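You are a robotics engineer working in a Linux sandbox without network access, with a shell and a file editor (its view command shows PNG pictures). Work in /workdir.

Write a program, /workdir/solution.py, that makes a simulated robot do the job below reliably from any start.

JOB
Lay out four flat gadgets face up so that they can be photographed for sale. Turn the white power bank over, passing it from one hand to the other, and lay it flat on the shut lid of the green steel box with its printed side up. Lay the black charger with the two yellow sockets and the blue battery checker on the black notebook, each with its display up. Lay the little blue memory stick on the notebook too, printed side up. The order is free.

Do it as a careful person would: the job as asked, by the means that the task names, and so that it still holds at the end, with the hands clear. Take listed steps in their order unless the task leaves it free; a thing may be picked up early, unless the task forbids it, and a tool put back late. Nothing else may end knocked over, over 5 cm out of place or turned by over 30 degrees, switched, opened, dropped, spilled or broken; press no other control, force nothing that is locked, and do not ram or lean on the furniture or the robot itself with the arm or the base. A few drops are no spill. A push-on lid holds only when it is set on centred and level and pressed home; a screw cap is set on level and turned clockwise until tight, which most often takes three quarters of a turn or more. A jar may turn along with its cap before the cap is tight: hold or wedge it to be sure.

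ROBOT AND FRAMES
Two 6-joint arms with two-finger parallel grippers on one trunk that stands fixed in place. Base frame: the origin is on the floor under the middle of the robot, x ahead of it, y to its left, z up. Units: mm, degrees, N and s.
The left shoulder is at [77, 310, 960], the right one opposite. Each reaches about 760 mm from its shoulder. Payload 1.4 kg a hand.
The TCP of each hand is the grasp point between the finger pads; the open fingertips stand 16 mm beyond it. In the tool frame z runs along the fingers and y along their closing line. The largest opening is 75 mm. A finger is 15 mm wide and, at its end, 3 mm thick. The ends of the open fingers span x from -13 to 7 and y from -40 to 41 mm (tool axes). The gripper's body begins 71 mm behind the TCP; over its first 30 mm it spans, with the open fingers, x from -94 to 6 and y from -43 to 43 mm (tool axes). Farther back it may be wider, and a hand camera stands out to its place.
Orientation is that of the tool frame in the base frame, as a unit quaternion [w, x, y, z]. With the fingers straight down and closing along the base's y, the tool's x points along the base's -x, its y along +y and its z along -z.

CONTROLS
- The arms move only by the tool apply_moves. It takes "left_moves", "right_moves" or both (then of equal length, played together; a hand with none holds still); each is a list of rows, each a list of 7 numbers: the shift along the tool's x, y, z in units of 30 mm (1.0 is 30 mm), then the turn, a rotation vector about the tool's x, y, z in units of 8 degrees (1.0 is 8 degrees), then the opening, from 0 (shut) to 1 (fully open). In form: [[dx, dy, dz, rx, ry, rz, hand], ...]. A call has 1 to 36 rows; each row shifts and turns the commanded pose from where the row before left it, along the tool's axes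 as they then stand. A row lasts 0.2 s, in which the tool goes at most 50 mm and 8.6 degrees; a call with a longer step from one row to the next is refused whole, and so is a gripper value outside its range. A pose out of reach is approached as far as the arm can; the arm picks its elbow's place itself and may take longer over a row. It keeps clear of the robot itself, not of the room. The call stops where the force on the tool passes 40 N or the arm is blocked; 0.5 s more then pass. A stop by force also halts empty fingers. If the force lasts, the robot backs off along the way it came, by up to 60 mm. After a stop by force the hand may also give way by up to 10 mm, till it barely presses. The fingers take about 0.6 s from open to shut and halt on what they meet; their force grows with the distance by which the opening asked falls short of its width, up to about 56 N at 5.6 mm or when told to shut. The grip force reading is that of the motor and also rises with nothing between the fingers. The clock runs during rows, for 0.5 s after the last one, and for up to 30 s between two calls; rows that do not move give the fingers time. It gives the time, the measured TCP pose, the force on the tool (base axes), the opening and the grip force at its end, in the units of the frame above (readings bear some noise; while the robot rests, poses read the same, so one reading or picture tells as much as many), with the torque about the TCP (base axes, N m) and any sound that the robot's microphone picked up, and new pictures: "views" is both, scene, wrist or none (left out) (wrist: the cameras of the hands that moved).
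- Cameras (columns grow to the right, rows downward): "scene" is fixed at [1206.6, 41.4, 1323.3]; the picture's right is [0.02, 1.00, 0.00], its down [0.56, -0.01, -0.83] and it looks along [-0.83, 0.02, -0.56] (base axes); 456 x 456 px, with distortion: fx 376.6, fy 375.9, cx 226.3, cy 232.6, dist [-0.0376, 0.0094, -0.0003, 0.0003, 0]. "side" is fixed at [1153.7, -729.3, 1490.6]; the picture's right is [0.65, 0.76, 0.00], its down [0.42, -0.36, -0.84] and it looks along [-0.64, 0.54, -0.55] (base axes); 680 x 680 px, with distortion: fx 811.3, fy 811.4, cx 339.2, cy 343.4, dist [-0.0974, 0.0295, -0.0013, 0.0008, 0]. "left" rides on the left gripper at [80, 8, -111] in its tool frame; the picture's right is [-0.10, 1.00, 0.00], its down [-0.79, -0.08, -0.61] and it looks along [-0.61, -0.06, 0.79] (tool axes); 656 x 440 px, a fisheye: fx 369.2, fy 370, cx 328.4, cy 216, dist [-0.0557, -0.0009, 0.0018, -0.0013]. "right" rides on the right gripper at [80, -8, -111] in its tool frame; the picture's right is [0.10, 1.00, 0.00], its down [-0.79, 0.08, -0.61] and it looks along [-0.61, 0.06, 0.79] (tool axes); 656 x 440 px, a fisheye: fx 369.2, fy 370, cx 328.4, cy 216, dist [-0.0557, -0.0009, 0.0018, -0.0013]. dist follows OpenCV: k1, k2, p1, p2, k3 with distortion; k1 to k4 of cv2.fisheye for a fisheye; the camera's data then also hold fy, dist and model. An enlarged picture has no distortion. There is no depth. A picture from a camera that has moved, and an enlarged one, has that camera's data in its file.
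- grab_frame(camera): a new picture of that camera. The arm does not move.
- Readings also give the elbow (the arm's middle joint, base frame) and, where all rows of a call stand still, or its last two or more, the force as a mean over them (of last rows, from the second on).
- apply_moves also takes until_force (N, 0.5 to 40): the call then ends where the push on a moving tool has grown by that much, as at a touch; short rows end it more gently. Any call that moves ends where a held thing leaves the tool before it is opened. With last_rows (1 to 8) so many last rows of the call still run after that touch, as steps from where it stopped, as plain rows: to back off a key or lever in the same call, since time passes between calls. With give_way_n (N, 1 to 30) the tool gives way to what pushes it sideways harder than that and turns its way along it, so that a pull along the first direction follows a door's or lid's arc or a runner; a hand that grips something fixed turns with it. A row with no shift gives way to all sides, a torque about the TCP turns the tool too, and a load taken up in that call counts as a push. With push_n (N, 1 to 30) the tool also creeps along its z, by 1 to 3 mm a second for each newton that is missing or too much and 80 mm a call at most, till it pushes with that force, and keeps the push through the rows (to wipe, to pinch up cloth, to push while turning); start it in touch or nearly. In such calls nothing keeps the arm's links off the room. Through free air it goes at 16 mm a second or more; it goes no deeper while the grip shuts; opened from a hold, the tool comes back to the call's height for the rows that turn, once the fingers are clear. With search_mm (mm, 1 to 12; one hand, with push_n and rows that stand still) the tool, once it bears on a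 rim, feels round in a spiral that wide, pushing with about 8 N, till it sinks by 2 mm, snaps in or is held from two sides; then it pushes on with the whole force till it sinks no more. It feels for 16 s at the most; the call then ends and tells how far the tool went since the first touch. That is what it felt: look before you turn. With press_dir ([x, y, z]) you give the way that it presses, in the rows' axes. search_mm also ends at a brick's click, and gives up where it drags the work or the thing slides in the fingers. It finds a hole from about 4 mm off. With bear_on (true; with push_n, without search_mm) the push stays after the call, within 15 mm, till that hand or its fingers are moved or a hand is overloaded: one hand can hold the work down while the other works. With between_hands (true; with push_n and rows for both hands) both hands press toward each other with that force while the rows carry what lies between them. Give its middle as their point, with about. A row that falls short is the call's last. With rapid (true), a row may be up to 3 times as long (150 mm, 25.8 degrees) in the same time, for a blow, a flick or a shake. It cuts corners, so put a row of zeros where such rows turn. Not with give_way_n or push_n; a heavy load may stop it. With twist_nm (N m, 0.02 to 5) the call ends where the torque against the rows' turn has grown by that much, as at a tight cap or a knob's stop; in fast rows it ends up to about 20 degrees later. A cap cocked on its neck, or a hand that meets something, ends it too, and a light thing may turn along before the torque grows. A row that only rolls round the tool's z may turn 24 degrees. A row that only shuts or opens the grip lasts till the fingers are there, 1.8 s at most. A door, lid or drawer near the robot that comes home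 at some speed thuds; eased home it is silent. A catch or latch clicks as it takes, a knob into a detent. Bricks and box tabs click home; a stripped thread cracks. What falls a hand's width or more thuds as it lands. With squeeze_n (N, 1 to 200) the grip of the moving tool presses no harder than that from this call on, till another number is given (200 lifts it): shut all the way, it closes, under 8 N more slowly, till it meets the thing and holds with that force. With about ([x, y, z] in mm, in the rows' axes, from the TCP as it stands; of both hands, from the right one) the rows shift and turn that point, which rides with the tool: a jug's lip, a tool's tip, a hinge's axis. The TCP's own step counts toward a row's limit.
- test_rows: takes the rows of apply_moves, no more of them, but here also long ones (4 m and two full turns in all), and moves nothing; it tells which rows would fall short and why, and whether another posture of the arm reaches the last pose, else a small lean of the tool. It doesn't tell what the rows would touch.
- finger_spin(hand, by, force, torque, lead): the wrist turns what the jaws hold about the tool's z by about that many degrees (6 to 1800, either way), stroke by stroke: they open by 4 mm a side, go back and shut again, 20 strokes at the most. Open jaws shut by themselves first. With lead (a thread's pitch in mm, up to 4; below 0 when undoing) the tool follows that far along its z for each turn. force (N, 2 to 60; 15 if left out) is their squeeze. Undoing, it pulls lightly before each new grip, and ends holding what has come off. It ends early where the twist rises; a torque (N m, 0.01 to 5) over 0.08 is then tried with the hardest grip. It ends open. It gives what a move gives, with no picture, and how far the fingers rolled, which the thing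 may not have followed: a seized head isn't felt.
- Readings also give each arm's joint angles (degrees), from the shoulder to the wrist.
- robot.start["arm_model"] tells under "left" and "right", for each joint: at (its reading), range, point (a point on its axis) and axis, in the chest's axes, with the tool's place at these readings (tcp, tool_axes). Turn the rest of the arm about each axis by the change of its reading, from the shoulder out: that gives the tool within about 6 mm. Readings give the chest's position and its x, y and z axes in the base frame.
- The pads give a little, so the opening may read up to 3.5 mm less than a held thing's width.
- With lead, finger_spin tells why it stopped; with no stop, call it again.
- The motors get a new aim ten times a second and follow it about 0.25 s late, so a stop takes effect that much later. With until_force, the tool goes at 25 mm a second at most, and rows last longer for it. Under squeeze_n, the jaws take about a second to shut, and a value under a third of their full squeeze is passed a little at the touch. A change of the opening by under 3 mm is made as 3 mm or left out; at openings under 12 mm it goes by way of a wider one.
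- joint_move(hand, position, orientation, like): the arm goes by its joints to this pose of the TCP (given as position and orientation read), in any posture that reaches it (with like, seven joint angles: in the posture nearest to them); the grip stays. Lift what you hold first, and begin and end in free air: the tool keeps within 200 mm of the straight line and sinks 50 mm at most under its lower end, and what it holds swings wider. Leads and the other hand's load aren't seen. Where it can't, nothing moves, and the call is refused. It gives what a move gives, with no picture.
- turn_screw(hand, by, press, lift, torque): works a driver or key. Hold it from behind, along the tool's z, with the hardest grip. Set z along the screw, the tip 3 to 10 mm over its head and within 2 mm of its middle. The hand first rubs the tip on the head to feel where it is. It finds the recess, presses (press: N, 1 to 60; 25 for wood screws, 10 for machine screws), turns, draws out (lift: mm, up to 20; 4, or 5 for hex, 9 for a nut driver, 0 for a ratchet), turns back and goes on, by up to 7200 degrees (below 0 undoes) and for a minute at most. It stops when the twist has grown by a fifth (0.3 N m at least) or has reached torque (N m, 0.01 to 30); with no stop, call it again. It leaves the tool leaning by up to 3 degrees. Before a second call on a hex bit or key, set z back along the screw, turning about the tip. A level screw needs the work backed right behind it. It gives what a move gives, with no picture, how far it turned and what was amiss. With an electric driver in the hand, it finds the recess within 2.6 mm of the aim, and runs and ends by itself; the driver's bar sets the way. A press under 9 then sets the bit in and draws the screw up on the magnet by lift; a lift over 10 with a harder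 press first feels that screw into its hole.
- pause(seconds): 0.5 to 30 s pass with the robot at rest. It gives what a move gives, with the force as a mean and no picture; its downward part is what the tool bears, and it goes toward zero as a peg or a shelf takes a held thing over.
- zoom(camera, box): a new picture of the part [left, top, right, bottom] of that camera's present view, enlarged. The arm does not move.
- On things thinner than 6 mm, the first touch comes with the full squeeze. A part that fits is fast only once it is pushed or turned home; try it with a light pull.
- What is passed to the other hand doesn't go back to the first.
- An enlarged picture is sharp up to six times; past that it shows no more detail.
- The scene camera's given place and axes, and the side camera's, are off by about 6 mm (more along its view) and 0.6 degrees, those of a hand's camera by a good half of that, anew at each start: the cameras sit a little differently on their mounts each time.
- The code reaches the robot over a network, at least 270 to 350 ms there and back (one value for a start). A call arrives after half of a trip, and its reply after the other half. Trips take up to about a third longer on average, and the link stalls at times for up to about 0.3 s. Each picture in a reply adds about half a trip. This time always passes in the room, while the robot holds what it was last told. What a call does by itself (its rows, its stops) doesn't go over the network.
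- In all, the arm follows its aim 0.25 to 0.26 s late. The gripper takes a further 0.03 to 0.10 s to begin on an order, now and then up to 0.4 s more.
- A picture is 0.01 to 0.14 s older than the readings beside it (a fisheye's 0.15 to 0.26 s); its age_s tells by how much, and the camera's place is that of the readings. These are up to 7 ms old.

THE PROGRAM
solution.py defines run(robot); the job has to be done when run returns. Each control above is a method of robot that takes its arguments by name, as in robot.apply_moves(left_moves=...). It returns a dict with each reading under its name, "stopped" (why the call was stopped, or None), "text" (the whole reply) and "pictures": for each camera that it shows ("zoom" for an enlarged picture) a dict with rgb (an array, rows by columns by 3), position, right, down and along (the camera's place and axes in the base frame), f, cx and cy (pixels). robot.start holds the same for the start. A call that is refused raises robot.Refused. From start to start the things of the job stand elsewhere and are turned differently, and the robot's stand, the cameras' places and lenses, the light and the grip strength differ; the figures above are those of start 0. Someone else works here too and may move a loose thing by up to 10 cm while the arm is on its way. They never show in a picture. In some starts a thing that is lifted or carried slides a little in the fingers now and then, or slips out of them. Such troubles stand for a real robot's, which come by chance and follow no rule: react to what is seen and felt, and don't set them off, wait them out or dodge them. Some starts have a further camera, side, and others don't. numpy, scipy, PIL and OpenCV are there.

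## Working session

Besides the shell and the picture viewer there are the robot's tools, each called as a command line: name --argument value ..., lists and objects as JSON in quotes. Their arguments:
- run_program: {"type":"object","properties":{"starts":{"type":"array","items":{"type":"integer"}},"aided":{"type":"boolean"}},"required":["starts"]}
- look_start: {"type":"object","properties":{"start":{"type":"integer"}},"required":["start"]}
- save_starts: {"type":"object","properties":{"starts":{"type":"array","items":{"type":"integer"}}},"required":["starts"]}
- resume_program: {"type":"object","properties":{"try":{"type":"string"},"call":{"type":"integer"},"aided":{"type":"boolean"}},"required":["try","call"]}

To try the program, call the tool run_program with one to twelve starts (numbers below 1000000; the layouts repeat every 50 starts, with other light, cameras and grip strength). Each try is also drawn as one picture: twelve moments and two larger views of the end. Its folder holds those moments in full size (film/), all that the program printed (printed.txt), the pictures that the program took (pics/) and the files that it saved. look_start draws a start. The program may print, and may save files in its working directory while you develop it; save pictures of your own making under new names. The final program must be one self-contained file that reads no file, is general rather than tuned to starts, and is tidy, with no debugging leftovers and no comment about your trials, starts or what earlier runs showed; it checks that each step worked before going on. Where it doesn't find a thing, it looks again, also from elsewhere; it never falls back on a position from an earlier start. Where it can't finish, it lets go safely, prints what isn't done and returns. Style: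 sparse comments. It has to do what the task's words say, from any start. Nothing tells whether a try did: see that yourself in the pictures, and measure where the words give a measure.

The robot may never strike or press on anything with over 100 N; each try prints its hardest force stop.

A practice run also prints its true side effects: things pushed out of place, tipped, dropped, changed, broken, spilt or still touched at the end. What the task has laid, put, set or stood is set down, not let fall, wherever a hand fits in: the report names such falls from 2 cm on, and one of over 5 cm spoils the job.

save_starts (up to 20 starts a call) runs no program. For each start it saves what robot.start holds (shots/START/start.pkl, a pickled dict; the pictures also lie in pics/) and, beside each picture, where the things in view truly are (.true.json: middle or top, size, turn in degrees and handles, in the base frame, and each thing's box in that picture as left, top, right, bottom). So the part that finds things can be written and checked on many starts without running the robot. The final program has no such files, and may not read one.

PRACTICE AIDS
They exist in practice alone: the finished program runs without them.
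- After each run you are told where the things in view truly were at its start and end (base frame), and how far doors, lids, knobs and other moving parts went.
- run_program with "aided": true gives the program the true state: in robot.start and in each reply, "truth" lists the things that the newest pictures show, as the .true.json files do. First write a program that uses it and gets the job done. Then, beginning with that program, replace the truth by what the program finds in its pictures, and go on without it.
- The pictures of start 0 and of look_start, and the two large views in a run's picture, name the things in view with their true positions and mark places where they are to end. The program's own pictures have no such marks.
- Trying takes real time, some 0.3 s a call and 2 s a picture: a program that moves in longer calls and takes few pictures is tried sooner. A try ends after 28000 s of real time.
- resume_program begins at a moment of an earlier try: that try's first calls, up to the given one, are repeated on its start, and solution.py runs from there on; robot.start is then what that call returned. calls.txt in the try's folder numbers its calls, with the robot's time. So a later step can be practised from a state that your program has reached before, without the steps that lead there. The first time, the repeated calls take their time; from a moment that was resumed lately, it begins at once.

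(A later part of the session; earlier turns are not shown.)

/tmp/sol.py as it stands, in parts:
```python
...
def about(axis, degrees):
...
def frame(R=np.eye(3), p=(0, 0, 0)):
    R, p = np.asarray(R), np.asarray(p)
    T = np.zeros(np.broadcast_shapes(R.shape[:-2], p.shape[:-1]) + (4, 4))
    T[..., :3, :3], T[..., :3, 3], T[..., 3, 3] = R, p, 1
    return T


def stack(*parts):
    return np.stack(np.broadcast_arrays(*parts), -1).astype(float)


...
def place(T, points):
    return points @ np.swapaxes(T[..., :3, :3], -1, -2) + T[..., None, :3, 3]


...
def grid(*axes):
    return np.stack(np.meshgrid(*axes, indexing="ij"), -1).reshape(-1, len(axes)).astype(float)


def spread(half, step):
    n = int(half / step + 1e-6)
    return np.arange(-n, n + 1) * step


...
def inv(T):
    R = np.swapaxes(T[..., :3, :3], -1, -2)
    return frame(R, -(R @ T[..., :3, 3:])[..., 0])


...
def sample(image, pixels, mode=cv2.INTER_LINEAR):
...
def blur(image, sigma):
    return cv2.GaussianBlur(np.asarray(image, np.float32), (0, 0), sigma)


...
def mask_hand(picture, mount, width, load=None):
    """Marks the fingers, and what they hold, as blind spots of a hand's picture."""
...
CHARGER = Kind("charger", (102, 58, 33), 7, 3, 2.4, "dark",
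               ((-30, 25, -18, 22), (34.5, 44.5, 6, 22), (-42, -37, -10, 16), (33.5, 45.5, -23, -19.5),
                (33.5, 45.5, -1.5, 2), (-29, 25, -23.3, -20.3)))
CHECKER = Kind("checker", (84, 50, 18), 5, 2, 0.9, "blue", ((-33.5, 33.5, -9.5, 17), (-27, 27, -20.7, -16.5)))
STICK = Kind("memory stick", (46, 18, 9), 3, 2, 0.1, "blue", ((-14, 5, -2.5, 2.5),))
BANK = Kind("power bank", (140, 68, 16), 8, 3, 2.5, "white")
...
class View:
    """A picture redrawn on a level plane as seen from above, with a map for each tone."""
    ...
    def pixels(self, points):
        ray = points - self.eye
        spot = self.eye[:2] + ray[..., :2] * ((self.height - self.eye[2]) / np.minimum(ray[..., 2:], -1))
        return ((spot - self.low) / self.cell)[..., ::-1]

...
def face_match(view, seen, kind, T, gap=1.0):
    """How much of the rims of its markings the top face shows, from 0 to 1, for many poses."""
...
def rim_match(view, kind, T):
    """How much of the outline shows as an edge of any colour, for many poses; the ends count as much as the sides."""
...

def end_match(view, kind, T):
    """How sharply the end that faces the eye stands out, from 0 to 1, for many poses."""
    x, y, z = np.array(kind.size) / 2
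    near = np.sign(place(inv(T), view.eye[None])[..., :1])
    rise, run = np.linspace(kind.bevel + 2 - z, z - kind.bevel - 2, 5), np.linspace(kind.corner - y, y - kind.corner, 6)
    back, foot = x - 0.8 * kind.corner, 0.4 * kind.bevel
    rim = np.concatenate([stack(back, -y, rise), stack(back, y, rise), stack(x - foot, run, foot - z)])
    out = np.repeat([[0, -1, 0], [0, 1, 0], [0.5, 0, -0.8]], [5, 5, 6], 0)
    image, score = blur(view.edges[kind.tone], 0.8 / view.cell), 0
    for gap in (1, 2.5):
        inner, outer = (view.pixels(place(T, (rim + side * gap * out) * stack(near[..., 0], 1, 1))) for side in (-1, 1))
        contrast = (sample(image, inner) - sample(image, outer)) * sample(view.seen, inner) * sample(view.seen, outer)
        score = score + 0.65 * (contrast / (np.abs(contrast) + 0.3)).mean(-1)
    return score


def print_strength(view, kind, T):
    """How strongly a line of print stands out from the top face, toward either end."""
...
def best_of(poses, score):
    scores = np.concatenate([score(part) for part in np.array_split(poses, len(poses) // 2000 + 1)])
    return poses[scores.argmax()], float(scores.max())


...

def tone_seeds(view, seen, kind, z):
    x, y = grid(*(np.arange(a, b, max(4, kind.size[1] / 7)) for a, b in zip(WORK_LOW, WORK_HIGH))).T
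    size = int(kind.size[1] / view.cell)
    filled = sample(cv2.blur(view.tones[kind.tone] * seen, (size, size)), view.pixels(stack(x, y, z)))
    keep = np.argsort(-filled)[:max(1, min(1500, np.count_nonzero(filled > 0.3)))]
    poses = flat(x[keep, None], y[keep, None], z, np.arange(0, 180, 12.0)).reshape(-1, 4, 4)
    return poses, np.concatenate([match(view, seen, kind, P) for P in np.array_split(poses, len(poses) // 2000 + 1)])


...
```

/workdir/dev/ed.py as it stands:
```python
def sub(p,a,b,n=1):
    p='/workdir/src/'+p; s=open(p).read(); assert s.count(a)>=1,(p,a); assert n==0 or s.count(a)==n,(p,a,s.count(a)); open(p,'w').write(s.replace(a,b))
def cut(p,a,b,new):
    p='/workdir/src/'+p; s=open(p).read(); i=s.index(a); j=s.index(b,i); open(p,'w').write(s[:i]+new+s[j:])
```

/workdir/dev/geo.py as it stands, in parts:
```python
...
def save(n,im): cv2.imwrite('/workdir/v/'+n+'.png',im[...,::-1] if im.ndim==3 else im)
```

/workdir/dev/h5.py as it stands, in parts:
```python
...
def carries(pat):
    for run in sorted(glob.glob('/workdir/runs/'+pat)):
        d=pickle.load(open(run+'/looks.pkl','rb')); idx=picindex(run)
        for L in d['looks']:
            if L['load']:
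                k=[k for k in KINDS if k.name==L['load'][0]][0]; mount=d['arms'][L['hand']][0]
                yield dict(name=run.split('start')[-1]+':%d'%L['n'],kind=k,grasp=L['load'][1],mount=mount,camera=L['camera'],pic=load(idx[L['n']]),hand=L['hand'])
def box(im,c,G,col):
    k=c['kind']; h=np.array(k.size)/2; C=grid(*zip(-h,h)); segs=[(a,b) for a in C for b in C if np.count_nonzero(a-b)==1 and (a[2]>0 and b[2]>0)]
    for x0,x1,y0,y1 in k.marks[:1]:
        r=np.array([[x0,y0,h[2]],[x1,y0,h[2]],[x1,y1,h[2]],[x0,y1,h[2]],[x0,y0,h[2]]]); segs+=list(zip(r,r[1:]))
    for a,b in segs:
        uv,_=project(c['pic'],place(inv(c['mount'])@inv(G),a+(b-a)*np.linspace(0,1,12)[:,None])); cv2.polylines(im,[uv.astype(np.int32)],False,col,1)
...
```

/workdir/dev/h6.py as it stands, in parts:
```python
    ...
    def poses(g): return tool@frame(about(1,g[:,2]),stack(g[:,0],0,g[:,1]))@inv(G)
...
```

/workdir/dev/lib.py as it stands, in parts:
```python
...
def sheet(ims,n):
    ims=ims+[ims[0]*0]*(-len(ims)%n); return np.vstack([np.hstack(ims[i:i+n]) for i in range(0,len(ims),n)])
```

```bash
cd /workdir && cat src/f_job.py
```

```text
# ---------------------------------------------------------------- the job

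GOALS = {CHARGER: NOTEBOOK, CHECKER: NOTEBOOK, STICK: NOTEBOOK, BANK: BOX}
KINDS = (BOX, NOTEBOOK, BANK, CHECKER, CHARGER, STICK)
SEARCH_SPOTS = grid((440, 300, 580), (-150, -350, 50, 250))
MOST_SETBACKS, MOST_STEPS = 6, 30


class Job:
    def __init__(self, robot):
        self.link, self.world = Link(robot), World()
        self.left, self.right = self.arms = [Arm(self.link, hand) for hand in SIDE]
        self.scene, self.scene_camera = robot.start["pictures"]["scene"], None
        self.boxes = zoom_boxes(self.scene)
        self.face_up = {kind: kind is not BANK for kind in GOALS}
        self.fallen, self.passed = set(), False
        self.subject, self.aim, self.setbacks = None, None, Counter()

    # ---- looking

    def park(self):
        for arm in sorted(self.arms, key=lambda arm: arm.pose[2, 3]):
            if distance(arm.pose, arm.rest) > 30:
                arm.travel(self.world, arm.rest, None if arm.load else OPEN)

    def register(self, arm):
        """Ties a parked arm to the scene by the gadget that its camera sees best."""
        picture, q, camera, levelled = arm.look()
        if levelled:
            view, shifts = View(picture, camera, WORK_LOW, WORK_HIGH, 1.0), [(0, np.zeros(3))]
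            for kind in set(GADGETS) & set(self.world.poses):
                known = self.world.poses[kind]
                T, fit = settle(view, self.unhidden(view, kind), kind, known, 45, 0)
                shifts.append((fit - LEAST_FIT[kind], twist(T, known)[:3]))
            margin, shift = max(shifts, key=lambda item: item[0])
            arm.learn(q, shifted(camera, shift) @ inv(arm.mount), margin > 0)

    def scene_view(self):
        picture = self.link.zoom(self.boxes)
        if self.scene_camera is None:
            self.scene_camera = level_camera(picture, camera_of(self.scene))
        return View(picture, self.scene_pose(), WORK_LOW - [60, 0], WORK_HIGH, 1.0)

    def scene_pose(self):
        return camera_of(self.scene) if self.scene_camera is None else self.scene_camera

    def scene_detail(self, T, radius, cell):
        """The scene camera's enlarged view of what lies round a pose."""
        spot, limit = place(inv(self.scene_pose()), T[None, :3, 3]), np.array(self.scene["rgb"].shape[1::-1])
        size = int(min(2 * radius * self.scene["f"] / spot[0, 2], *limit))
        corner = np.clip(project(self.scene, spot)[0][0] - size / 2, 0, limit - size).astype(int)
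        picture = self.link.zoom([[*corner.tolist(), *(corner + size).tolist()]])
        return View(picture, self.scene_pose(), T[:2, 3] - 1.4 * radius, T[:2, 3] + 1.4 * radius, cell, T[2, 3])

    def unhidden(self, view, kind, under=(), hidden=()):
        """The part of a view where no other thing can stand in front of this one."""
        return view.seen * (1 - view.shadow([*hidden, *self.world.silhouettes(1.5, (kind, NOTEBOOK, *under))]))

    def confirm(self, view, kind):
        """A thing's pose if it is still about where it was, else None."""
        T = self.world.poses[kind]
        T, fit = settle(view, self.unhidden(view, kind, self.world.under(kind, T)), kind, T, 9, 9)
        return T if fit > LEAST_FIT[kind] + (-0.1 if kind in SUPPORTS else 0.1) and kind not in self.fallen else None

    def find(self, view, kind, hint):
        """Looks for a thing all over the view, on whatever it may lie."""
        world, found = self.world, []
        for under in [[]] + [[s] for s in SUPPORTS if s in world.poses and kind not in SUPPORTS]:
            seen = self.unhidden(view, kind, under)
            for T, fit in candidates(view, seen, kind, world.top_of(*under) if under else TABLE):
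                if kind is STICK and not under:
                    rim, out = outline(kind, T, view.eye, 4)
                    fit *= min(1.0, 0.45 + float(mean_at(view, seen, view.tones["mat"], rim + 9 * out, 0.6)))
                if hint is not None:
                    fit += 0.14 if distance(T, hint) < 15 else 0.07 * (distance(T, hint) < 130)
                if world.under(kind, T) == under and fit > LEAST_FIT[kind]:
                    found.append((fit + 0.1 * len(under), T))
        if found:
            T = max(found, key=lambda item: item[0])[1]
            world.poses[kind] = T @ flat(0, 0, 0, 180) if kind is BOX and T[0, 0] < 0 else T

    def survey(self):
        """Finds everything anew, with the hands out of the way; what the scene camera misses, they look for."""
        self.park()
        view, world = self.scene_view(), self.world
        hints, confirmed = world.poses, {kind: self.confirm(view, kind) for kind in world.poses}
        world.poses = {kind: T for kind, T in confirmed.items() if T is not None}
        for kind in KINDS:
            if kind not in world.poses:
                self.find(view, kind, hints.get(kind))
        world.map_clutter(view)
        for arm in self.arms:
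            if len(arm.shots) < 3 and not arm.load:
                self.register(arm)
        missing = [kind for kind in KINDS if kind not in world.poses and self.setbacks[kind] < MOST_SETBACKS]
        if missing:
            self.search(missing, hints)
            world.map_clutter(view)
        for kind in PRINTS:
            if kind in world.poses:
                strength = print_strength(self.scene_detail(world.poses[kind], 95, 0.4), kind, world.poses[kind])
                doubt = 1 if kind in self.fallen else 0.4 if self.face_up[kind] else 2
                self.face_up[kind] = strength > doubt * LEAST_PRINT[kind]

    def search(self, missing, hints):
        world = self.world
        for spot in [*(hints[kind][:2, 3] for kind in missing if kind in hints), *SEARCH_SPOTS]:
            plan = plan_look(world, self.arms, spot)
            if plan and not set(missing) <= set(world.poses):
                arm, tool = plan
                other = self.right if arm is self.left else self.left
                if distance(other.pose, other.rest) > 30:
                    self.park()
                arm.travel(world, tool, OPEN)
                view = View(*arm.calibrate(), spot - 180, spot + 180, 1.0)
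                for kind in missing:
                    if kind not in world.poses:
                        self.find(view, kind, hints.get(kind))
        self.park()
        self.setbacks.update(2 * [kind for kind in missing if kind not in world.poses])

    def sight(self, arm, kind, close):
        """Measures a thing with a hand's camera; gives how far it lies from where it was thought."""
        world, expected = self.world, self.world.poses[kind]
        picture, q, camera, levelled = arm.look()
        view = View(picture, camera, expected[:2, 3] - 170, expected[:2, 3] + 170, 0.5)
        slack = 11 + 1.5 * np.linalg.norm(arm.doubt(q)[:2])
        reach = slack if close else slack + 15
        T, fit = settle(view, self.unhidden(view, kind, SUPPORTS), kind, expected, reach, 7)
        # The hand's shadow blurs how far off a plain thing is; a face that glares leaves only the near end to go by.
        sideways = close and kind in PRINTS
        if kind not in PRINTS and fit < LEAST_FIT[kind]:
            end, score = best_of(around(expected, reach, 0.75, 0, 1), lambda P: end_match(view, kind, P))
            if score > max(fit, 0.6):
                T, fit, sideways = end, score, True
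        near = distance(T, expected) < slack + 6 * sideways
        if fit < LEAST_FIT[kind] * (0.62 if near else 0.9):
            raise Setback(f"the {kind.name} isn't where it was")
        local = inv(expected) @ T
        swing = (yaw_of(local) + 90) % 180 - 90
        T = expected @ flat(0 if sideways and near else local[0, 3], local[1, 3], 0, swing)
        if levelled:
            unmoved = near and abs(swing) < 3.5
            arm.learn(q, shifted(camera, twist(T, expected)[:3] * unmoved) @ inv(arm.mount), unmoved)
            T = arm.true_pose(q) @ arm.mount @ inv(camera) @ T
        world.poses[kind] = flat(*T[:2, 3], expected[2, 3], yaw_of(T))
        return distance(T, expected)

    def follow_support(self, arm, support):
        """Checks from the scene camera that what the load is to lie on hasn't been moved; gives its motion."""
        world, old, kind = self.world, self.world.poses[support], arm.load.kind
        hidden = [*hand_hulls(arm.pose, arm.width), corners_of(kind, arm.pose @ inv(arm.load.grasp), 8)]
        view = self.scene_detail(old, 190, 0.8)
        T, fit = settle(view, self.unhidden(view, support, (kind,), hidden), support, old, 8, 4)
        if fit < 0.55 or distance(T, old) > 6:
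            view = self.scene_view()
            T, fit = settle(view, self.unhidden(view, support, (kind,), hidden), support, old, 110, 30)
        if fit < 0.6 or distance(T, old) < 10:
            return np.eye(4)
        motion = T @ flat(0, 0, 0, 0 if (inv(old) @ T)[0, 0] > 0 else 180) @ inv(old)
        for other in [k for k in world.poses if world.lies_on(k, support, -20)] + [support]:
            world.poses[other] = motion @ world.poses[other]
        return motion

    def sight_held(self, arm, kind, T, doubt):
        """The pose of a thing in the other hand, near T, from this hand's camera, and how sure that is."""
        picture, _, camera = arm.snapshot()
        face, local = T @ TURNED, np.eye(4)
        view = View(picture, inv(face) @ camera, (-125, -75), (125, 75), 0.5, kind.size[2] / 2)
        if doubt > 4:
            x, y, z, yaw = grid(spread(33, 3), spread(16, 2), spread(10, 5), spread(4, 4)).T
            local, _ = best_of(flat(x, y, z, yaw), lambda P: rim_match(view, kind, P) - distance(P, local) / 1000)
        local, support = snap(view, view.seen, kind, local, "any", [doubt] * 3 + [doubt / 2] * 3, (4, 3, 2, 1.5))
        return face @ local @ TURNED, support

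    # ---- handling

    def approach(self, arm, kind, grasp, width, tolerance):
        """Brings the fingertips to just above a thing, by sight; gives the pose that they are to go down to."""
        world, tolerance = self.world, np.array(tolerance)
        self.aim = world.poses[kind] @ grasp
        arm.travel(world, over(self.aim), width)
        if self.sight(arm, kind, False) > 15 and not np.isfinite(
                world.visit_cost(arm, (world.poses[kind] @ grasp)[None], width, (kind, *world.under(kind, self.aim)))[0]):
            raise Setback(f"the {kind.name} was moved")
        rise = (max(0, kind.size[2] / 2 - grasp[2, 3] + 16) + 7) * UP
        for _ in range(4):
            arm.go(shifted(world.poses[kind] @ grasp, rise), tolerance)
            self.sight(arm, kind, True)
            miss = np.abs(arm.error(shifted(world.poses[kind] @ grasp, rise)) / tolerance).max()
            if miss < 1.3:
                break
        if miss > 3:
            raise Setback(f"the {arm.hand} hand doesn't settle over the {kind.name}")
        return world.poses[kind] @ grasp

    def pick(self, arm, kind, grasp):
        width = GRIPS[kind][0]
        tolerance = (3, min(2.5, (width - kind.size[1]) / 7), 3, 1.2, 1.2, 1.2)
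        for _ in range(2):
            target = self.approach(arm, kind, grasp, width, tolerance)
            if arm.descend(target):
                break
            arm.line(shifted(target, 35 * UP))
        else:
            raise Setback(f"the fingers don't get round the {kind.name}")
        arm.set_width(0)
        if not arm.holds(kind):
            arm.set_width(width)
            raise Setback(f"the grip on the {kind.name} missed")
        arm.take(kind, frame(grasp[:3, :3], (inv(self.world.poses[kind]) @ arm.pose)[:3, 3] * [1, 0, 1]))
        arm.line(shifted(arm.pose, 22 * UP), 6)
        arm.check_load()

    def lay(self, arm, target, support, insist=False):
        """Carries the load to the target pose, sets it down and draws the open hand away."""
        world, (kind, grasp) = self.world, (arm.load.kind, arm.load.grasp)
        tallest = max([k.size[2] for k in GOALS if k is not kind and support and world.lies_on(k, support, -20)] + [18])
        hover, self.aim = (tallest + 10) * UP, target @ grasp
        for _ in range(3):
            arm.travel(world, shifted(target @ grasp, hover))
            arm.check_load()
            arm.calibrate()
            motion = self.follow_support(arm, support) if support else np.eye(4)
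            target = motion @ target
            if np.allclose(motion, np.eye(4)):
                break
            if not np.isfinite(reach_cost(arm, target @ grasp)):
                raise Setback(f"the {support.name} was moved")
        arm.trim(shifted(target @ grasp, hover), (6, 4, 6, 2, 2, 2), 1)
        arm.go(shifted(target @ grasp, 10 * UP), (3, 2, 3, 1.2, 1.2, 1.2), 8, 3)
        arm.check_load()
        aim = arm.touch_down(target @ grasp, 5)
        if arm.pose[2, 3] - (target @ grasp)[2, 3] > 8 and not insist:
            arm.weight = kind.weight
            arm.line(shifted(target @ grasp, hover))
            raise Setback(f"the {kind.name} doesn't come down flat")
        world.poses[kind] = target
        self.fallen.discard(kind)
        arm.release(release_width(kind))
        arm.line(shifted(aim, 45 * UP), 9, aim)

    def set_aside(self, arm):
        kind, grasp = arm.load.kind, arm.load.grasp
        spots, _ = free_spots(self.world, arm, kind, grasp, arm.pose, tool_frame([430, -60, TABLE], 0, 0))
        if len(spots) == 0:
            raise Setback(f"there is no room for the {kind.name}")
        self.lay(arm, spots[0], None, True)

    def slide(self, kind, arm, press, shift):
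        """Draws a thing along the table with two fingertips on its top."""
        world = self.world
        target = self.approach(arm, kind, inv(world.poses[kind]) @ press, press_width(kind), (3, 3, 3, 1.5, 1.5, 1.5))
        aim = arm.touch_down(target, 24 if kind is BANK else 16)
        start, step = arm.pose, shift
        for _ in range(4):
            arm.line(shifted(aim, step), 6, aim)
            aim, step = shifted(aim, step), (start[:3, 3] + shift - arm.pose[:3, 3]) * [1, 1, 0]
            if np.linalg.norm(step) < 6 or np.linalg.norm(aim[:2, 3] - arm.pose[:2, 3]) > 45:
                break
        moved = twist(start, arm.pose)[:3] * [1, 1, 0]
        world.poses[kind] = shifted(world.poses[kind], moved)
        rest = frame(target[:3, :3], arm.pose[:3, 3])
        arm.line(rest, 6, aim)
        arm.line(shifted(rest, 35 * UP), 9, rest)
        if np.linalg.norm(moved) < 8:
            raise Setback(f"the {kind.name} doesn't slide")

    def pass_over(self, kind):
        """The right hand holds the thing out on edge, and the left takes it from its other face."""
        right, left, world = self.right, self.left, self.world
        giving = flat(0, 0, 0, 0 if right.load.grasp[0, 0] < 0 else 180) @ right.load.grasp
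        taking = TURNED @ grasp_on(kind, 0.14 * kind.size[0], 25)
        meeting = plan_pass(world, kind, right, giving, left, taking)
        if meeting is None:
            raise Setback(f"there is no room to pass the {kind.name}")
        right.travel(world, meeting @ giving)
        right.trim(meeting @ giving, (5, 5, 5, 2, 2, 2), 2)
        right.check_load()
        T = right.pose @ inv(giving)
        left.travel(world, T @ taking @ frame(p=(25, 0, -95)), OPEN)
        T, _ = self.sight_held(left, kind, T, 6)
        near, tolerance = shifted(taking, -(kind.size[2] + 8) * UP), np.array([3, 1, 2.5, 1.2, 1.2, 1.2])
        left.go(T @ shifted(near, -22 * UP), 2 * tolerance, tries=1)
        T, _ = self.sight_held(left, kind, T, 3)
        for _ in range(4):
            left.go(T @ near, tolerance, 8)
            T, support = self.sight_held(left, kind, T, 2)
            if np.all(np.abs(left.error(T @ near)) < 1.3 * tolerance):
                break
        right.check_load()
        if support < 0.3:
            raise Setback(f"the left hand doesn't see the {kind.name}")
        left.line(T @ taking, 5)
        left.set_width(0)
        if not left.holds(kind):
            raise Setback(f"the left hand's grip on the {kind.name} missed")
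        left.take(kind, TURNED @ frame(taking[:3, :3], (inv(T) @ left.pose)[:3, 3] * [1, 0, 1]))
        left.line(left.pose)
        right.release(OPEN)
        self.face_up[kind], self.passed = not self.face_up[kind], True
        right.line(shifted(right.pose, T[:3, 2] * 35 - right.pose[:3, 2] * 40), 9)
        left.check_load()
        right.travel(world, right.rest)

    def recover(self):
        """Frees the hands: an empty one draws back, a full one sets its load down on the table."""
        for arm in sorted(self.arms, key=lambda arm: arm.load is not None):
            for attempt in range(3):
                try:
                    if arm.load and not arm.holds(arm.load.kind):
                        self.fallen.add(arm.load.kind)
                        arm.release(OPEN)
                    if arm.load and attempt < 2:
                        self.set_aside(arm)
                    elif arm.load:
                        self.fallen.add(arm.load.kind)
                        arm.touch_down(shifted(arm.pose, (TABLE + 25 - arm.pose[2, 3]) * UP), 8)
                        arm.release(OPEN)
                    if distance(arm.pose, arm.rest) > 30:
                        arm.set_width(min(OPEN, arm.width + 12))
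                        arm.line(shifted(arm.pose, 15 * UP - 30 * arm.pose[:3, 2]))
                        arm.travel(self.world, arm.rest, OPEN)
                    break
                except Setback as setback:
                    print("Setback:", setback)

    # ---- steps

    def gadget_step(self, remaining):
        world, arms = self.world, self.arms
        plan = plan_gadget(world, arms, remaining)
        for kind in GADGETS:
            if (plan is None or plan.cost >= NO_ROOM) and kind in world.poses and kind not in remaining:
                other = plan_gadget(world, arms, [*remaining, kind])
                plan = other if other and other.cost < NO_ROOM else plan
        if plan:
            self.subject = plan.kind
            self.pick(plan.arm, plan.kind, plan.grasp)
            return self.lay(plan.arm, plan.target, plan.support)
        self.subject = kind = min(remaining, key=self.setbacks.__getitem__)
        grasps, own = grasps_of(kind)

        def pick_cost(poses):
            return np.min([world.pick_cost(arm, kind, poses[:, None], grasps) + own for arm in arms], (0, 2))

        slide = pick_cost(world.poses[kind][None])[0] > 10 and plan_slide(world, arms, kind, pick_cost)
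        if not slide:
            raise Setback(f"there is no way to take the {kind.name} to the notebook")
        self.slide(kind, *slide)

    def bank_step(self):
        world, self.subject = self.world, BANK
        turned = self.passed and self.face_up[BANK]
        arm = self.left if turned else self.right
        along, tilt, azimuth = grid((-21, 0, 21) if turned else (-21,), (10, 20, 27, 34), (0, 180)).T
        grasps, own = grasp_on(BANK, along, tilt, azimuth), ((tilt - 22) / 15) ** 2
        cost = world.pick_cost(arm, BANK, world.poses[BANK], grasps) + own
        if cost.min() > 3 and not world.under(BANK, world.poses[BANK]):
            slide = plan_slide(world, self.arms if turned else [arm], BANK,
                               lambda poses: 3 * (world.pick_cost(arm, BANK, poses[:, None], grasps) + own).min(1))
            if slide:
                return self.slide(BANK, *slide)
        if not np.isfinite(cost.min()):
            raise Setback(f"the {arm.hand} hand can't get at the power bank")
        self.pick(arm, BANK, grasps[cost.argmin()])
        if not turned:
            self.pass_over(BANK)
        if not self.face_up[BANK]:
            return self.set_aside(self.left)
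        yaw = 0 if self.left.load.grasp[0, 0] < 0 else 180
        self.lay(self.left, world.poses[BOX] @ flat(0, 5, (BOX.size[2] + BANK.size[2]) / 2 + 1, yaw), BOX)

    def flaw(self, kind):
        """What is still amiss with a thing, or None."""
        for needed in (kind, GOALS[kind]):
            if needed not in self.world.poses:
                return f"the {needed.name} wasn't found"
        if not self.world.lies_on(kind, GOALS[kind], -4):
            return f"the {kind.name} doesn't lie on the {GOALS[kind].name}"
        if not self.face_up[kind]:
            return f"the {kind.name} lies face down"
        if kind is BANK and not self.passed:
            return "the power bank wasn't passed from hand to hand"
        return f"the {kind.name} fell and wasn't set down again" if kind in self.fallen else None

    def step(self):
        """Looks, and does the next thing; tells whether there is anything left to try."""
        self.subject = self.aim = None
        self.survey()
        todo = [kind for kind in GOALS if self.flaw(kind) and self.setbacks[kind] < MOST_SETBACKS]
        ready = [kind for kind in todo if kind in self.world.poses and GOALS[kind] in self.world.poses]
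        if any(kind in GADGETS for kind in ready):
            self.gadget_step([kind for kind in ready if kind in GADGETS])
        elif ready:
            self.bank_step()
        return any(self.setbacks[GOALS[kind]] < MOST_SETBACKS for kind in todo)

    def run(self):
        for _ in range(MOST_STEPS):
            try:
                if not self.step():
                    break
            except Setback as setback:
                print("Setback:", setback)
                self.setbacks[self.subject] += 1
                self.world.shunned += [] if self.aim is None else [self.aim]
                self.recover()
        self.recover()
        flaws = dict.fromkeys(filter(None, map(self.flaw, GOALS)))
        print("Not done: " + "; ".join(flaws) if flaws else "Done: all four things lie in their places.")


def run(robot):
    Job(robot).run()
```

```bash
cd /workdir && sed -n 268,290p src/c_things.py; sed -n 1,55p src/d_world.py; cat dev/z_log.py; cat dev/h6.py; cat dev/h5.py; cat dev/lib.py dev/ed.py dev/lg.sh dev/mk.sh
```

```text
        yaws[score > best] = yaw
        best = np.maximum(best, score)
    peaks = best >= cv2.dilate(best, disc(4))
    return flat(X[peaks], Y[peaks], z, yaws[peaks]), best[peaks]


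def candidates(view, seen, kind, base=TABLE, count=4):
    """The best few poses of a thing anywhere in the view, each with its fit."""
    by_face = kind in (CHARGER, CHECKER)
    poses, scores = (face_seeds if by_face else tone_seeds)(view, seen, kind, base + kind.size[2] / 2)
    found = []
    while len(found) < count and scores.max() > 0.15:
        seed = poses[scores.argmax()]
        found.append(settle(view, seen, kind, seed, *((3, 6) if by_face else (max(4, kind.size[1] / 7), 12))))
        scores[distance(poses, seed) < kind.size[1] / 2] = 0
    return sorted(found, key=lambda fit: -fit[1])


# ---------------------------------------------------------------- the room and plans in it

SHELF = [(np.eye(4), np.array([-20, -450, 798]), np.array([166, 450, 864])),
         (np.eye(4), np.array([-70, -75, 0]), np.array([75, 75, 800]))]
BOX_FITTINGS = [(np.array([-86, -94, 28]), np.array([-38, -70, 38])), (np.array([-13, -103, 0]), np.array([13, -55, 53]))]
FINGER_BALLS = np.array([[-4, 1.5, 14, 2], [5, 1.5, 13, 2], [4, 3, 0, 3], [-10, 3, 2, 3], [-22, 2, -2, 3],
                         [3, 5, -15, 5], [-30, 3, -15, 4], [-15, 6, -20, 7], [2, 7, -31, 7], [-42, 3, -31, 4],
                         [-20, 9, -40, 10], [2, 13, -52, 11], [-30, 14, -58, 13], [-62, 9, -58, 10], [-85, 5, -66, 8]])
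BODY_BALLS = np.r_[grid((-83, -44, -5), (-32, 0, 32), (-84,), (13,)),
                   [[80, 0, -111, 28], [45, 0, -118, 16], [15, 0, -120, 16], [-44, 0, -125, 38], [-44, 0, -166, 48]]]
TILTS = (-20, -10, 0, 10, 20, 27, 34, 40, 45)
# For each thing: opening to come down with, height of the fingertips over its underside, offsets along it.
GRIPS = {CHARGER: (75, 7, (-33, -15, 0, 15, 33)), CHECKER: (66, 2.5, (-26, -13, 0, 13, 26)),
         STICK: (34, 1, (-14, 0, 14)), BANK: (75, 1.5, (-21, 0, 21))}
RELAY_COST, NO_ROOM = 4.0, 100.0


def hand_balls(width):
    return np.concatenate([(FINGER_BALLS + [0, width / 2, 0, 0]) * [1, side, 1, 1] for side in (-1, 1)] + [BODY_BALLS])


def hand_hulls(tool, width):
    """Corner points of the gripper's body, and of each finger."""
    body = (BODY_BALLS[:, None, :3] + BODY_BALLS[:, 3:, None] * grid(*[(-0.8, 0.8)] * 3)).reshape(-1, 3)
    return [place(tool, points) for points in (body, *(finger_points(FINGER_HULL, width, side) for side in (-1, 1)))]


def body_balls(kind, T=np.eye(4)):
    low, high = bounds_of(kind)
    points = grid(np.linspace(low[0], high[0], 7), np.linspace(low[1], high[1], 4), (low[2],))
    return np.c_[place(T, points), np.zeros(len(points))]


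def tip_drop(tilt):
    t = np.radians(tilt)
    return 16 * np.cos(t) + 5 * np.abs(np.sin(t))


def grasp_on(kind, along, tilt, azimuth=0):
    """The tool in a thing's axes: across its width, with the pads so far along it."""
    height, tips = kind.size[2], GRIPS[kind][1]
    ahead = along - 3 - np.sin(np.radians(tilt)) * (15 - (height - tips) / 2)
    return flat(0, 0, 0, azimuth) @ tool_frame(stack(ahead, 0, tips + tip_drop(tilt) - height / 2), 0, tilt)


def grasps_of(kind):
    along, tilt, azimuth = grid(GRIPS[kind][2], TILTS, (0, 180)).T
    return grasp_on(kind, along, tilt, azimuth), (np.abs(tilt) / 32) ** 3 + (along / 22) ** 2


def release_width(kind):
    return min(75, np.ptp(bounds_of(kind), axis=0)[1] + 8)



# ======== DEV LOGGING (not part of the final file)
import time as _time, traceback as _tb, pickle as _pk
np.set_printoptions(precision=1, suppress=True, linewidth=200)
_LOG = open("log.txt", "w"); _DEPTH = [0]; _STATE = {"n": 0, "t": 0}
def _fmt(a):
    if isinstance(a, Kind): return a.name
    if isinstance(a, Arm): return a.hand
    if isinstance(a, Carry): return f"Carry({a.kind.name},{a.arm.hand},cost {a.cost:.1f},to {_fmt(a.target)},grasp {_fmt(a.grasp)},{_fmt(a.support)})"
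    if isinstance(a, np.ndarray) and a.shape == (4, 4):
        if a[2, 2] < -0.5 and abs(a[2,1])<0.3:
            return f"<{a[0,3]:.1f} {a[1,3]:.1f} {a[2,3]:.1f} az{np.degrees(np.arctan2(-a[0,1],a[1,1])):.1f} t{np.degrees(np.arcsin(a[2,0])):.1f} r{np.degrees(np.arcsin(a[2,1])):.1f}>"
        if a[2, 2] > 0.999: return f"[{a[0,3]:.1f} {a[1,3]:.1f} {a[2,3]:.1f} y{yaw_of(a):.1f}]"
        return f"({a[:3,3]} {turn_vector(a[:3,:3])})"
    if isinstance(a, np.ndarray): return str(a) if a.size < 14 else f"arr{a.shape}"
    if isinstance(a, (float, np.floating)): return f"{a:.2f}"
    if isinstance(a, (tuple, list)): return "(" + ", ".join(_fmt(x) for x in a[:6]) + ")"
    if isinstance(a, (int, str, bool, type(None), np.bool_)): return str(a)
    return "."
def _log(*a):
    _LOG.write(f"{_STATE['n']:4d} {_STATE['t']:6.1f} " + "  " * _DEPTH[0] + " ".join(x if isinstance(x, str) else _fmt(x) for x in a) + "\n"); _LOG.flush()
def _wrap(owner, name, after=None, enter=True):
    get = (lambda: owner[name]) if isinstance(owner, dict) else (lambda: getattr(owner, name))
    try: f = get()
    except (KeyError, AttributeError): return
    def g(*a, **k):
        args = ", ".join(s for s in map(_fmt, a) if s != ".")
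        if enter: _log(f"{name}({args})")
        _DEPTH[0] += 1
        try: r = f(*a, **k)
        except Exception as e:
            _log(f"!! {name}: {type(e).__name__} {e}"); raise
        finally: _DEPTH[0] -= 1
        extra = after(r, *a) if after else None
        if not enter: _log(f"{name}({args}) -> {_fmt(r)} {extra or ''}")
        elif r is not None or extra: _log(f"  <- {_fmt(r)} {extra or ''}")
        return r
    if isinstance(owner, dict): owner[name] = g
    else: setattr(owner, name, g)
class _Robot:
    def __init__(s, r): s.r, s.start, s.Refused = r, r.start, r.Refused
    def __getattr__(s, name):
        def call(**k):
            out = getattr(s.r, name)(**k); _STATE["n"] += 1; _STATE["t"] = out.get("time", _STATE["t"])
            if out.get("truth"): _STATE["truth"] = out["truth"]
            if out.get("stopped"): _log("STOPPED", str(out["stopped"]))
            if out.get("sound"): _log("SOUND", str(out["sound"]))
            return out
        return call
def _arm(r, s, *a): return f"at {_fmt(s.pose)} w{s.width:.1f} F{np.array(s.link.reply[s.hand+'_force'])}"
def _world(r, s, *a):
    return " ".join(f"{k.name.split()[-1]}{_fmt(T)}" for k, T in s.world.poses.items()) + f" edge {s.world.edge}"
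for _n in "park approach pick lay slide pass_over gadget_step bank_step recover follow_support register set_aside search".split(): _wrap(Job, _n)
_wrap(Job, "survey", _world); _wrap(Job, "run", None, False)
_wrap(Job, "sight", lambda r, s, arm, kind, *a: f"{_fmt(s.world.poses[kind])} hand {_fmt(arm.pose)} res {arm.residue}")
for _n in "line set_width".split(): _wrap(Arm, _n, _arm, False)
_wrap(Arm, "descend", _arm); _wrap(Arm, "travel", _arm); _wrap(Arm, "touch_down", _arm); _wrap(Arm, "trim", lambda r, s, T, *a: f"{s.error(T)}", False)
_look = Arm.look
def _l(s):
    r = _look(s); _log("look", s, "NO LEVEL" if not r[3] else f"dlevel {twist(s.true_pose(r[1]) @ s.mount, r[2])[2:]}")
    if r[3]: _LOOKS.append(dict(n=_STATE["n"], hand=s.hand, q=r[1], camera=r[2], load=s.load and (s.load.kind.name, s.load.grasp), drag=s.drag.copy()))
    return r
_LOOKS, _HELD, _ARMS, _LOADS = [], [], {}, []
_snapshot = Arm.snapshot
def _sn(s):
    r = _snapshot(s); _STATE["shot"] = r; _ARMS[s.hand] = s; return r
Arm.snapshot = _sn
_held = Job.sight_held
def _h(s, arm, kind, T, doubt):
    r = _held(s, arm, kind, T, doubt); _log("held", twist(np.eye(4), inv(T) @ r[0]), r[1])
    _HELD.append(dict(picture=_STATE["shot"][0], camera=_STATE["shot"][2], T=T, doubt=doubt, out=r[0])); return r
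Job.sight_held = _h
_ps = print_strength
def print_strength(v, k, T):
    r = _ps(v, k, T); _log("print", k, f"{r:.3f}"); return r
Arm.look = _l
for _n in "plan_gadget plan_slide plan_pass".split(): _wrap(globals(), _n, None, False)
_settle = settle
def settle(*a):
    r = _settle(*a)
    if _tb.extract_stack(limit=2)[0].name != "candidates" and (_tb.extract_stack(limit=2)[0].name != "confirm" or r[1] < 0.8): _log("settle", a[2], a[3], "->", r)
    return r
_snap = snap
def snap(*a):
    r = _snap(*a)
    return r
_REC = []
_send = Arm.send
def _s(s, rows):
    _send(s, rows)
    st = [f.name for f in _tb.extract_stack() if f.name not in ("g", "_s", "<module>")]
    _REC.append(dict(n=_STATE["n"], hand=s.hand, cmd=joints_of(s.hand, s.command), q=s.joints, drag=s.drag.copy(), load=s.load and (s.load.kind.name, s.load.grasp), weight=s.weight, w=s.width, stack=st[-6:], rows=len(rows)))
Arm.send = _s
_run = run
def run(robot):
    t = _time.process_time()
    try: _run(_Robot(robot))
    except Exception:
        _log(_tb.format_exc()); print(_tb.format_exc()[-600:])
    _pk.dump(_REC, open("rec.pkl", "wb")); _pk.dump(_HELD, open("held.pkl", "wb"))
    _pk.dump(dict(looks=_LOOKS, arms={h: (a.mount, a.errors, a.looks) for h, a in _ARMS.items()}), open("looks.pkl", "wb"))
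    _log(f"cpu {_time.process_time() - t:.0f}")
    print(f"calls {_STATE['n']} t {_STATE['t']:.0f}")
from h5 import *
def end_any(view, kind, T):
    x, y, z = np.array(kind.size) / 2
    near = np.sign(place(inv(T), view.eye[None])[..., :1])
    rise, run = np.linspace(kind.bevel + 2 - z, z - kind.bevel - 2, 5), np.linspace(kind.corner - y, y - kind.corner, 6)
    back, foot = x - 0.8 * kind.corner, 0.4 * kind.bevel
    rim = np.concatenate([stack(back, -y, rise), stack(back, y, rise), stack(x - foot, run, foot - z)])
    out = np.repeat([[0, -1, 0], [0, 1, 0], [0.5, 0, -0.8]], [5, 5, 6], 0)
    image=blur(view.edges['any'],0.8/view.cell)
    inner, outer = (view.pixels(place(T, (rim + side * 1.5 * out) * stack(near[..., 0], 1, 1))) for side in (-1, 1))
    c=np.abs(sample(image, inner) - sample(image, outer)).max(-1)*sample(view.seen, inner) * sample(view.seen, outer)
    return (c/(c+0.15)).mean(-1)
def fitload(c,mode=0):
    k=c['kind']; width={CHARGER:62,CHECKER:51.6,STICK:16.8,BANK:67}[k]
    eye=frame(about(0,180),(0,0,120)); pic=mask_hand(c['pic'],c['mount'],width)
    view=View(pic,eye,(-110,-70),(110,100),0.5,0)
    tool=eye@inv(c['mount']); G=c['grasp']
    def poses(g): return tool@frame(about(1,g[:,2]),stack(g[:,0],0,g[:,1]))@inv(G)
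    def score(g):
        P=poses(g); s=rim_match(view,k,P)+0.6*end_any(view,k,P)
        if k.marks: s=s+0.6*face_match(view,view.seen,k,P,1.2)
        return s-np.linalg.norm(g,axis=1)/250
    g=grid(spread(18,2),np.arange(-6,29,2),spread(15,3)); s=score(g); b=g[s.argmax()]; s0=score(np.zeros((1,3)))[0]
    g=b+grid(spread(2,1),spread(2,1),spread(3,1)); s=score(g); b=g[s.argmax()]
    return b,s.max(),s0,inv(inv(tool)@poses(b[None])[0]),view
if __name__=='__main__':
    ims=[];t=time.time()
    for c in carries(sys.argv[1]):
        b,s,s0,G,v=fitload(c); d=twist(np.eye(4),c['grasp']@inv(G))
        print(c['name'],c['kind'].name[-5:],b,'%.2f %.2f'%(s,s0),d[[0,2,4]])
        im=c['pic']['rgb'].copy(); box(im,c,G,(255,0,0)); im=cv2.resize(im[:300,150:510],None,fx=0.55,fy=0.55,interpolation=cv2.INTER_AREA); cv2.putText(im,c['name'],(2,160),0,0.45,(255,255,0),1); ims.append(im)
    print((time.time()-t)/len(ims)); save('h5',sheet(ims,8))
from lib import *
import re
def picindex(run):
    pics=[f for f in sorted(glob.glob(run+'/pics/*.png'),key=lambda f:int(f.split('/')[-1].split('_')[0])) if not f.split('/')[-1].startswith('000_')]
    ns=[int(l.split()[0]) for l in open(run+'/calls.txt') if 'grab_frame' in l or 'zoom' in l]
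    return dict(zip(ns,[f[:-4] for f in pics]))
def carries(pat):
    for run in sorted(glob.glob('/workdir/runs/'+pat)):
        d=pickle.load(open(run+'/looks.pkl','rb')); idx=picindex(run)
        for L in d['looks']:
            if L['load']:
                k=[k for k in KINDS if k.name==L['load'][0]][0]; mount=d['arms'][L['hand']][0]
                yield dict(name=run.split('start')[-1]+':%d'%L['n'],kind=k,grasp=L['load'][1],mount=mount,camera=L['camera'],pic=load(idx[L['n']]),hand=L['hand'])
def box(im,c,G,col):
    k=c['kind']; h=np.array(k.size)/2; C=grid(*zip(-h,h)); segs=[(a,b) for a in C for b in C if np.count_nonzero(a-b)==1 and (a[2]>0 and b[2]>0)]
    for x0,x1,y0,y1 in k.marks[:1]:
        r=np.array([[x0,y0,h[2]],[x1,y0,h[2]],[x1,y1,h[2]],[x0,y1,h[2]],[x0,y0,h[2]]]); segs+=list(zip(r,r[1:]))
    for a,b in segs:
        uv,_=project(c['pic'],place(inv(c['mount'])@inv(G),a+(b-a)*np.linspace(0,1,12)[:,None])); cv2.polylines(im,[uv.astype(np.int32)],False,col,1)
if __name__=='__main__':
    ims=[]
    for c in carries(sys.argv[1]):
        im=c['pic']['rgb'].copy(); box(im,c,c['grasp'],(255,0,0)); im=cv2.resize(im[:300,150:510],None,fx=0.55,fy=0.55,interpolation=cv2.INTER_AREA); cv2.putText(im,c['name'],(2,160),0,0.45,(255,255,0),1); ims.append(im)
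    print(len(ims)); save('h5',sheet(ims,8))
import glob,json,pickle,time,sys,os
src=''.join(open(f).read() for f in sorted(glob.glob('/workdir/src/[a-y]_*.py')))
open('/tmp/sol.py','w').write(src); sys.path.insert(0,'/tmp')
from sol import *
import sol
from geo import truth,start,load,save
np.set_printoptions(precision=2,suppress=True,linewidth=220)
SS=[0,3,5,10,11,12,13,15,17,20,26,27]
NAMES={CHARGER:'black dual charger',CHECKER:'blue battery checker',STICK:'usb stick',BANK:'power bank',NOTEBOOK:'notebook',BOX:'green steel battery box'}
def truepose(th,k):
    t=th[NAMES[k]]; return flat(*t['centre'],t['yaw']+(90 if k in(BANK,NOTEBOOK) else 0))@frame(p={STICK:(-6,0,0),NOTEBOOK:(0,-3.5,0),BOX:(0,7,0)}.get(k,(0,0,0)))
def survey(s):
    f=f'/tmp/sv{s}.pkl'
    if not os.path.exists(f):
        t=[load(f[:-4]) for f in sorted(glob.glob(f'/workdir/runs/005_start{s}/pics/*_zoom.png'))]; p=stitch(t); pickle.dump((p,level_camera(p,camera_of(t[0]))),open(f,'wb'))
    return pickle.load(open(f,'rb'))
def draw(im,view,k,T,col=(255,0,0)):
    rim,_=outline(k,T,view.eye,4)
    for u in view.pixels(rim): cv2.circle(im,(int(round(u[0])),int(round(u[1]))),0,col,-1)
    u=view.pixels(place(T,np.array([[0,0,k.size[2]/2],[k.size[0]/2,0,k.size[2]/2]]))).round().astype(int); cv2.line(im,tuple(u[0].tolist()),tuple(u[1].tolist()),col,1)
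def g3(a): return np.repeat((np.clip(a,0,1)*255).astype(np.uint8)[...,None],3,2)
def regsurvey(s):
    p,cam=survey(s); v=View(p,cam,WORK_LOW-[60,0],WORK_HIGH,1); G=truepose(truth(s),BANK); T=max(candidates(v,v.seen,BANK),key=lambda c:c[1])[0]
    cam=shifted(cam,np.r_[(G-T)[:2,3],0]); return p,cam
def sheet(ims,n):
    ims=ims+[ims[0]*0]*(-len(ims)%n); return np.vstack([np.hstack(ims[i:i+n]) for i in range(0,len(ims),n)])
def sub(p,a,b,n=1):
    p='/workdir/src/'+p; s=open(p).read(); assert s.count(a)>=1,(p,a); assert n==0 or s.count(a)==n,(p,a,s.count(a)); open(p,'w').write(s.replace(a,b))
def cut(p,a,b,new):
    p='/workdir/src/'+p; s=open(p).read(); i=s.index(a); j=s.index(b,i); open(p,'w').write(s[:i]+new+s[j:])
#!/bin/bash
# brief log
grep -vE "line\(|trim\(|park\(|<- None at|travel\(|look .*dlevel|approach\(|let_go|touch_down|descend|  <- |sight\(|survey\(|carry\(|pick\(|sight_load\(|set_width|sight_held|print |_step\(" /workdir/runs/$1/log.txt | grep -vE "!! (approach|pick|carry|gadget_step|bank_step|lay|slide)" | sed -E 's/^ *([0-9]+) +[0-9.]+ +/\1 /' | cut -c1-${2:-170}
#!/bin/bash
cd /workdir; cat src/[a-f]_*.py > solution.py; [ "$1" = final ] || cat dev/z_log.py >> solution.py
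python3 -c "import ast;ast.parse(open('solution.py').read())" && python3 -m pyflakes solution.py 2>/dev/null; wc -l solution.py
```

```bash
cd /workdir && cat > /tmp/e1.py <<'EOF'
import sys; sys.path.insert(0,'/workdir/dev')
from ed import *
cut('c_things.py','def end_match(','def print_strength(','''def end_match(view, kind, T, edges):
    """How sharply the end that faces the eye stands out, from 0 to 1, for many poses."""
    x, y, z = np.array(kind.size) / 2
    near = np.sign(place(inv(T), view.eye[None])[..., :1])
    rise, run = np.linspace(kind.bevel + 2 - z, z - kind.bevel - 2, 5), np.linspace(kind.corner - y, y - kind.corner, 6)
    back, foot = x - 0.8 * kind.corner, 0.4 * kind.bevel
    rim = np.concatenate([stack(back, -y, rise), stack(back, y, rise), stack(x - foot, run, foot - z)])
    out = np.repeat([[0, -1, 0], [0, 1, 0], [0.5, 0, -0.8]], [5, 5, 6], 0)
    image, score = blur(view.edges[edges], 0.8 / view.cell), 0
    for gap in (1, 2.5):
        inner, outer = (view.pixels(place(T, (rim + side * gap * out) * stack(near[..., 0], 1, 1))) for side in (-1, 1))
        contrast = sample(image, inner) - sample(image, outer)
        if edges == "any":
            contrast = 1.3 * np.abs(contrast).max(-1)
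        contrast = contrast * sample(view.seen, inner) * sample(view.seen, outer)
        score = score + 0.65 * (contrast / (np.abs(contrast) + 0.3)).mean(-1)
    return score


''')
sub('f_job.py','end_match(view, kind, P))','end_match(view, kind, P, kind.tone))')
sub('c_things.py','def tone_seeds(','''def fit_grasp(picture, mount, kind, grasp):
    """The grasp on a held thing as its hand's picture shows it; it changes only where the thing has clearly slid."""
    eye = frame(about(0, 180), (0, 0, 120))
    view, tool = View(picture, eye, (-110, -70), (110, 100), 0.5, 0), eye @ inv(mount)

    def slid(slides):
        return grasp @ inv(frame(about(1, slides[..., 2]), stack(slides[..., 0], 0, slides[..., 1])))

    def score(slides):
        T = tool @ inv(slid(slides))
        face = face_match(view, view.seen, kind, T, 1.2) if kind.marks else 0
        return rim_match(view, kind, T) + 0.6 * (end_match(view, kind, T, "any") + face) \\
            - np.linalg.norm(slides / [250, 250, 90], axis=1)

    slide, _ = best_of(grid(spread(18, 2), np.arange(-6, kind.size[2], 2), spread(15, 3)), score)
    slide, best = best_of(slide + grid(spread(2, 1), spread(2, 1), spread(3, 1)), score)
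    return slid(slide) if best > score(grid(*[spread(3, 1.5)] * 2, (0,))).max() + 0.2 else grasp


def tone_seeds(''')
EOF
python3 /tmp/e1.py && cat > dev/h7.py <<'EOF'
from h5 import *
import sol
def test(c):
    k=c['kind']; width={CHARGER:62,CHECKER:51.6,STICK:16.8,BANK:67}[k]
    rec=[]; ob=sol.best_of
    def bo(p,s):
        r=ob(p,s); rec.append((r,s)); return r
    sol.best_of=bo
    G=fit_grasp(mask_hand(c['pic'],c['mount'],width),c['mount'],k,c['grasp']); sol.best_of=ob
    (b,s),score=rec[-1]; s0=score(grid(*[spread(3,1.5)]*2,(0,))).max()
    return G,b,s,s0
out=[];t=time.time()
for c in carries(sys.argv[1]):
    G,b,s,s0=test(c); out.append((s-s0,c['name'],c['kind'].name[-5:],b,s,s0))
print(len(out),(time.time()-t)/len(out))
for o in sorted(out,key=lambda o:-o[0])[:16]: print('%.2f'%o[0],*o[1:4],'%.2f %.2f'%o[4:])
for k in ('arger','ecker','stick',' bank'): print(k,np.sort([o[5] for o in out if o[2]==k]))
EOF
cd dev && python3 h7.py '013*'
```

```text
48 0.12105968097845714
0.58 108:49 arger [15. 10.  2.] 1.23 0.64
0.56 108:58 arger [14. 10.  3.] 1.11 0.55
0.43 103:82 arger [17. 12. -3.] 1.30 0.87
0.24 103:73 arger [15. 17. -2.] 1.25 1.01
0.23 108:140 arger [ -8.   0. -10.] 1.03 0.80
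0.16 103:221  bank [-3.  0.  2.] 0.87 0.71
0.11 76:151  bank [-3.  0.  3.] 0.87 0.76
0.11 105:118  bank [-5.  2.  4.] 0.92 0.81
0.10 76:97 stick [-7. -8. -1.] 0.97 0.87
0.08 102:136  bank [-2. -1.  2.] 0.91 0.83
0.06 108:264  bank [-2. -1.  2.] 0.78 0.72
0.06 58:24 ecker [ 1. -2.  2.] 1.46 1.40
0.04 100:84 arger [-1.  0. -1.] 1.57 1.53
0.04 102:30 stick [-3.  0.  5.] 1.50 1.46
0.04 100:142  bank [-3.  0.  3.] 1.01 0.97
0.03 101:49 stick [-3.  4. -3.] 1.27 1.23
arger [0.55 0.64 0.8  0.82 0.87 0.94 1.01 1.01 1.01 1.48 1.52 1.53 1.57]
ecker [1.4  1.47 1.6  1.61 1.63 1.69 1.69 1.74 1.74 1.76 1.78 1.81 1.88]
stick [0.87 1.19 1.19 1.23 1.46 1.61 1.62 1.62 1.74 1.74 1.76]
 bank [0.71 0.72 0.76 0.81 0.81 0.83 0.89 0.92 0.94 0.97 0.98]
```

```bash
cd /workdir/dev && cat > h8.py <<'EOF'
from h5 import *
ims=[]
for c in carries(sys.argv[1]):
    if c['kind'] is not CHARGER: continue
    G=fit_grasp(mask_hand(c['pic'],c['mount'],62),c['mount'],CHARGER,c['grasp'])
    im=c['pic']['rgb'].copy(); box(im,c,c['grasp'],(0,255,0)); box(im,c,G,(255,0,0)); im=cv2.resize(im[:330,150:510],None,fx=0.8,fy=0.8,interpolation=cv2.INTER_AREA); cv2.putText(im,c['name']+' '+str(np.round(np.degrees(np.arcsin(c['grasp'][2,0]))))+' '+str(np.round(c['grasp'][0,3])),(2,250),0,0.45,(255,255,0),1); ims.append(im)
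save('h5',sheet(ims,5))
EOF
python3 h8.py '013*'
```

```text
(no output)
```

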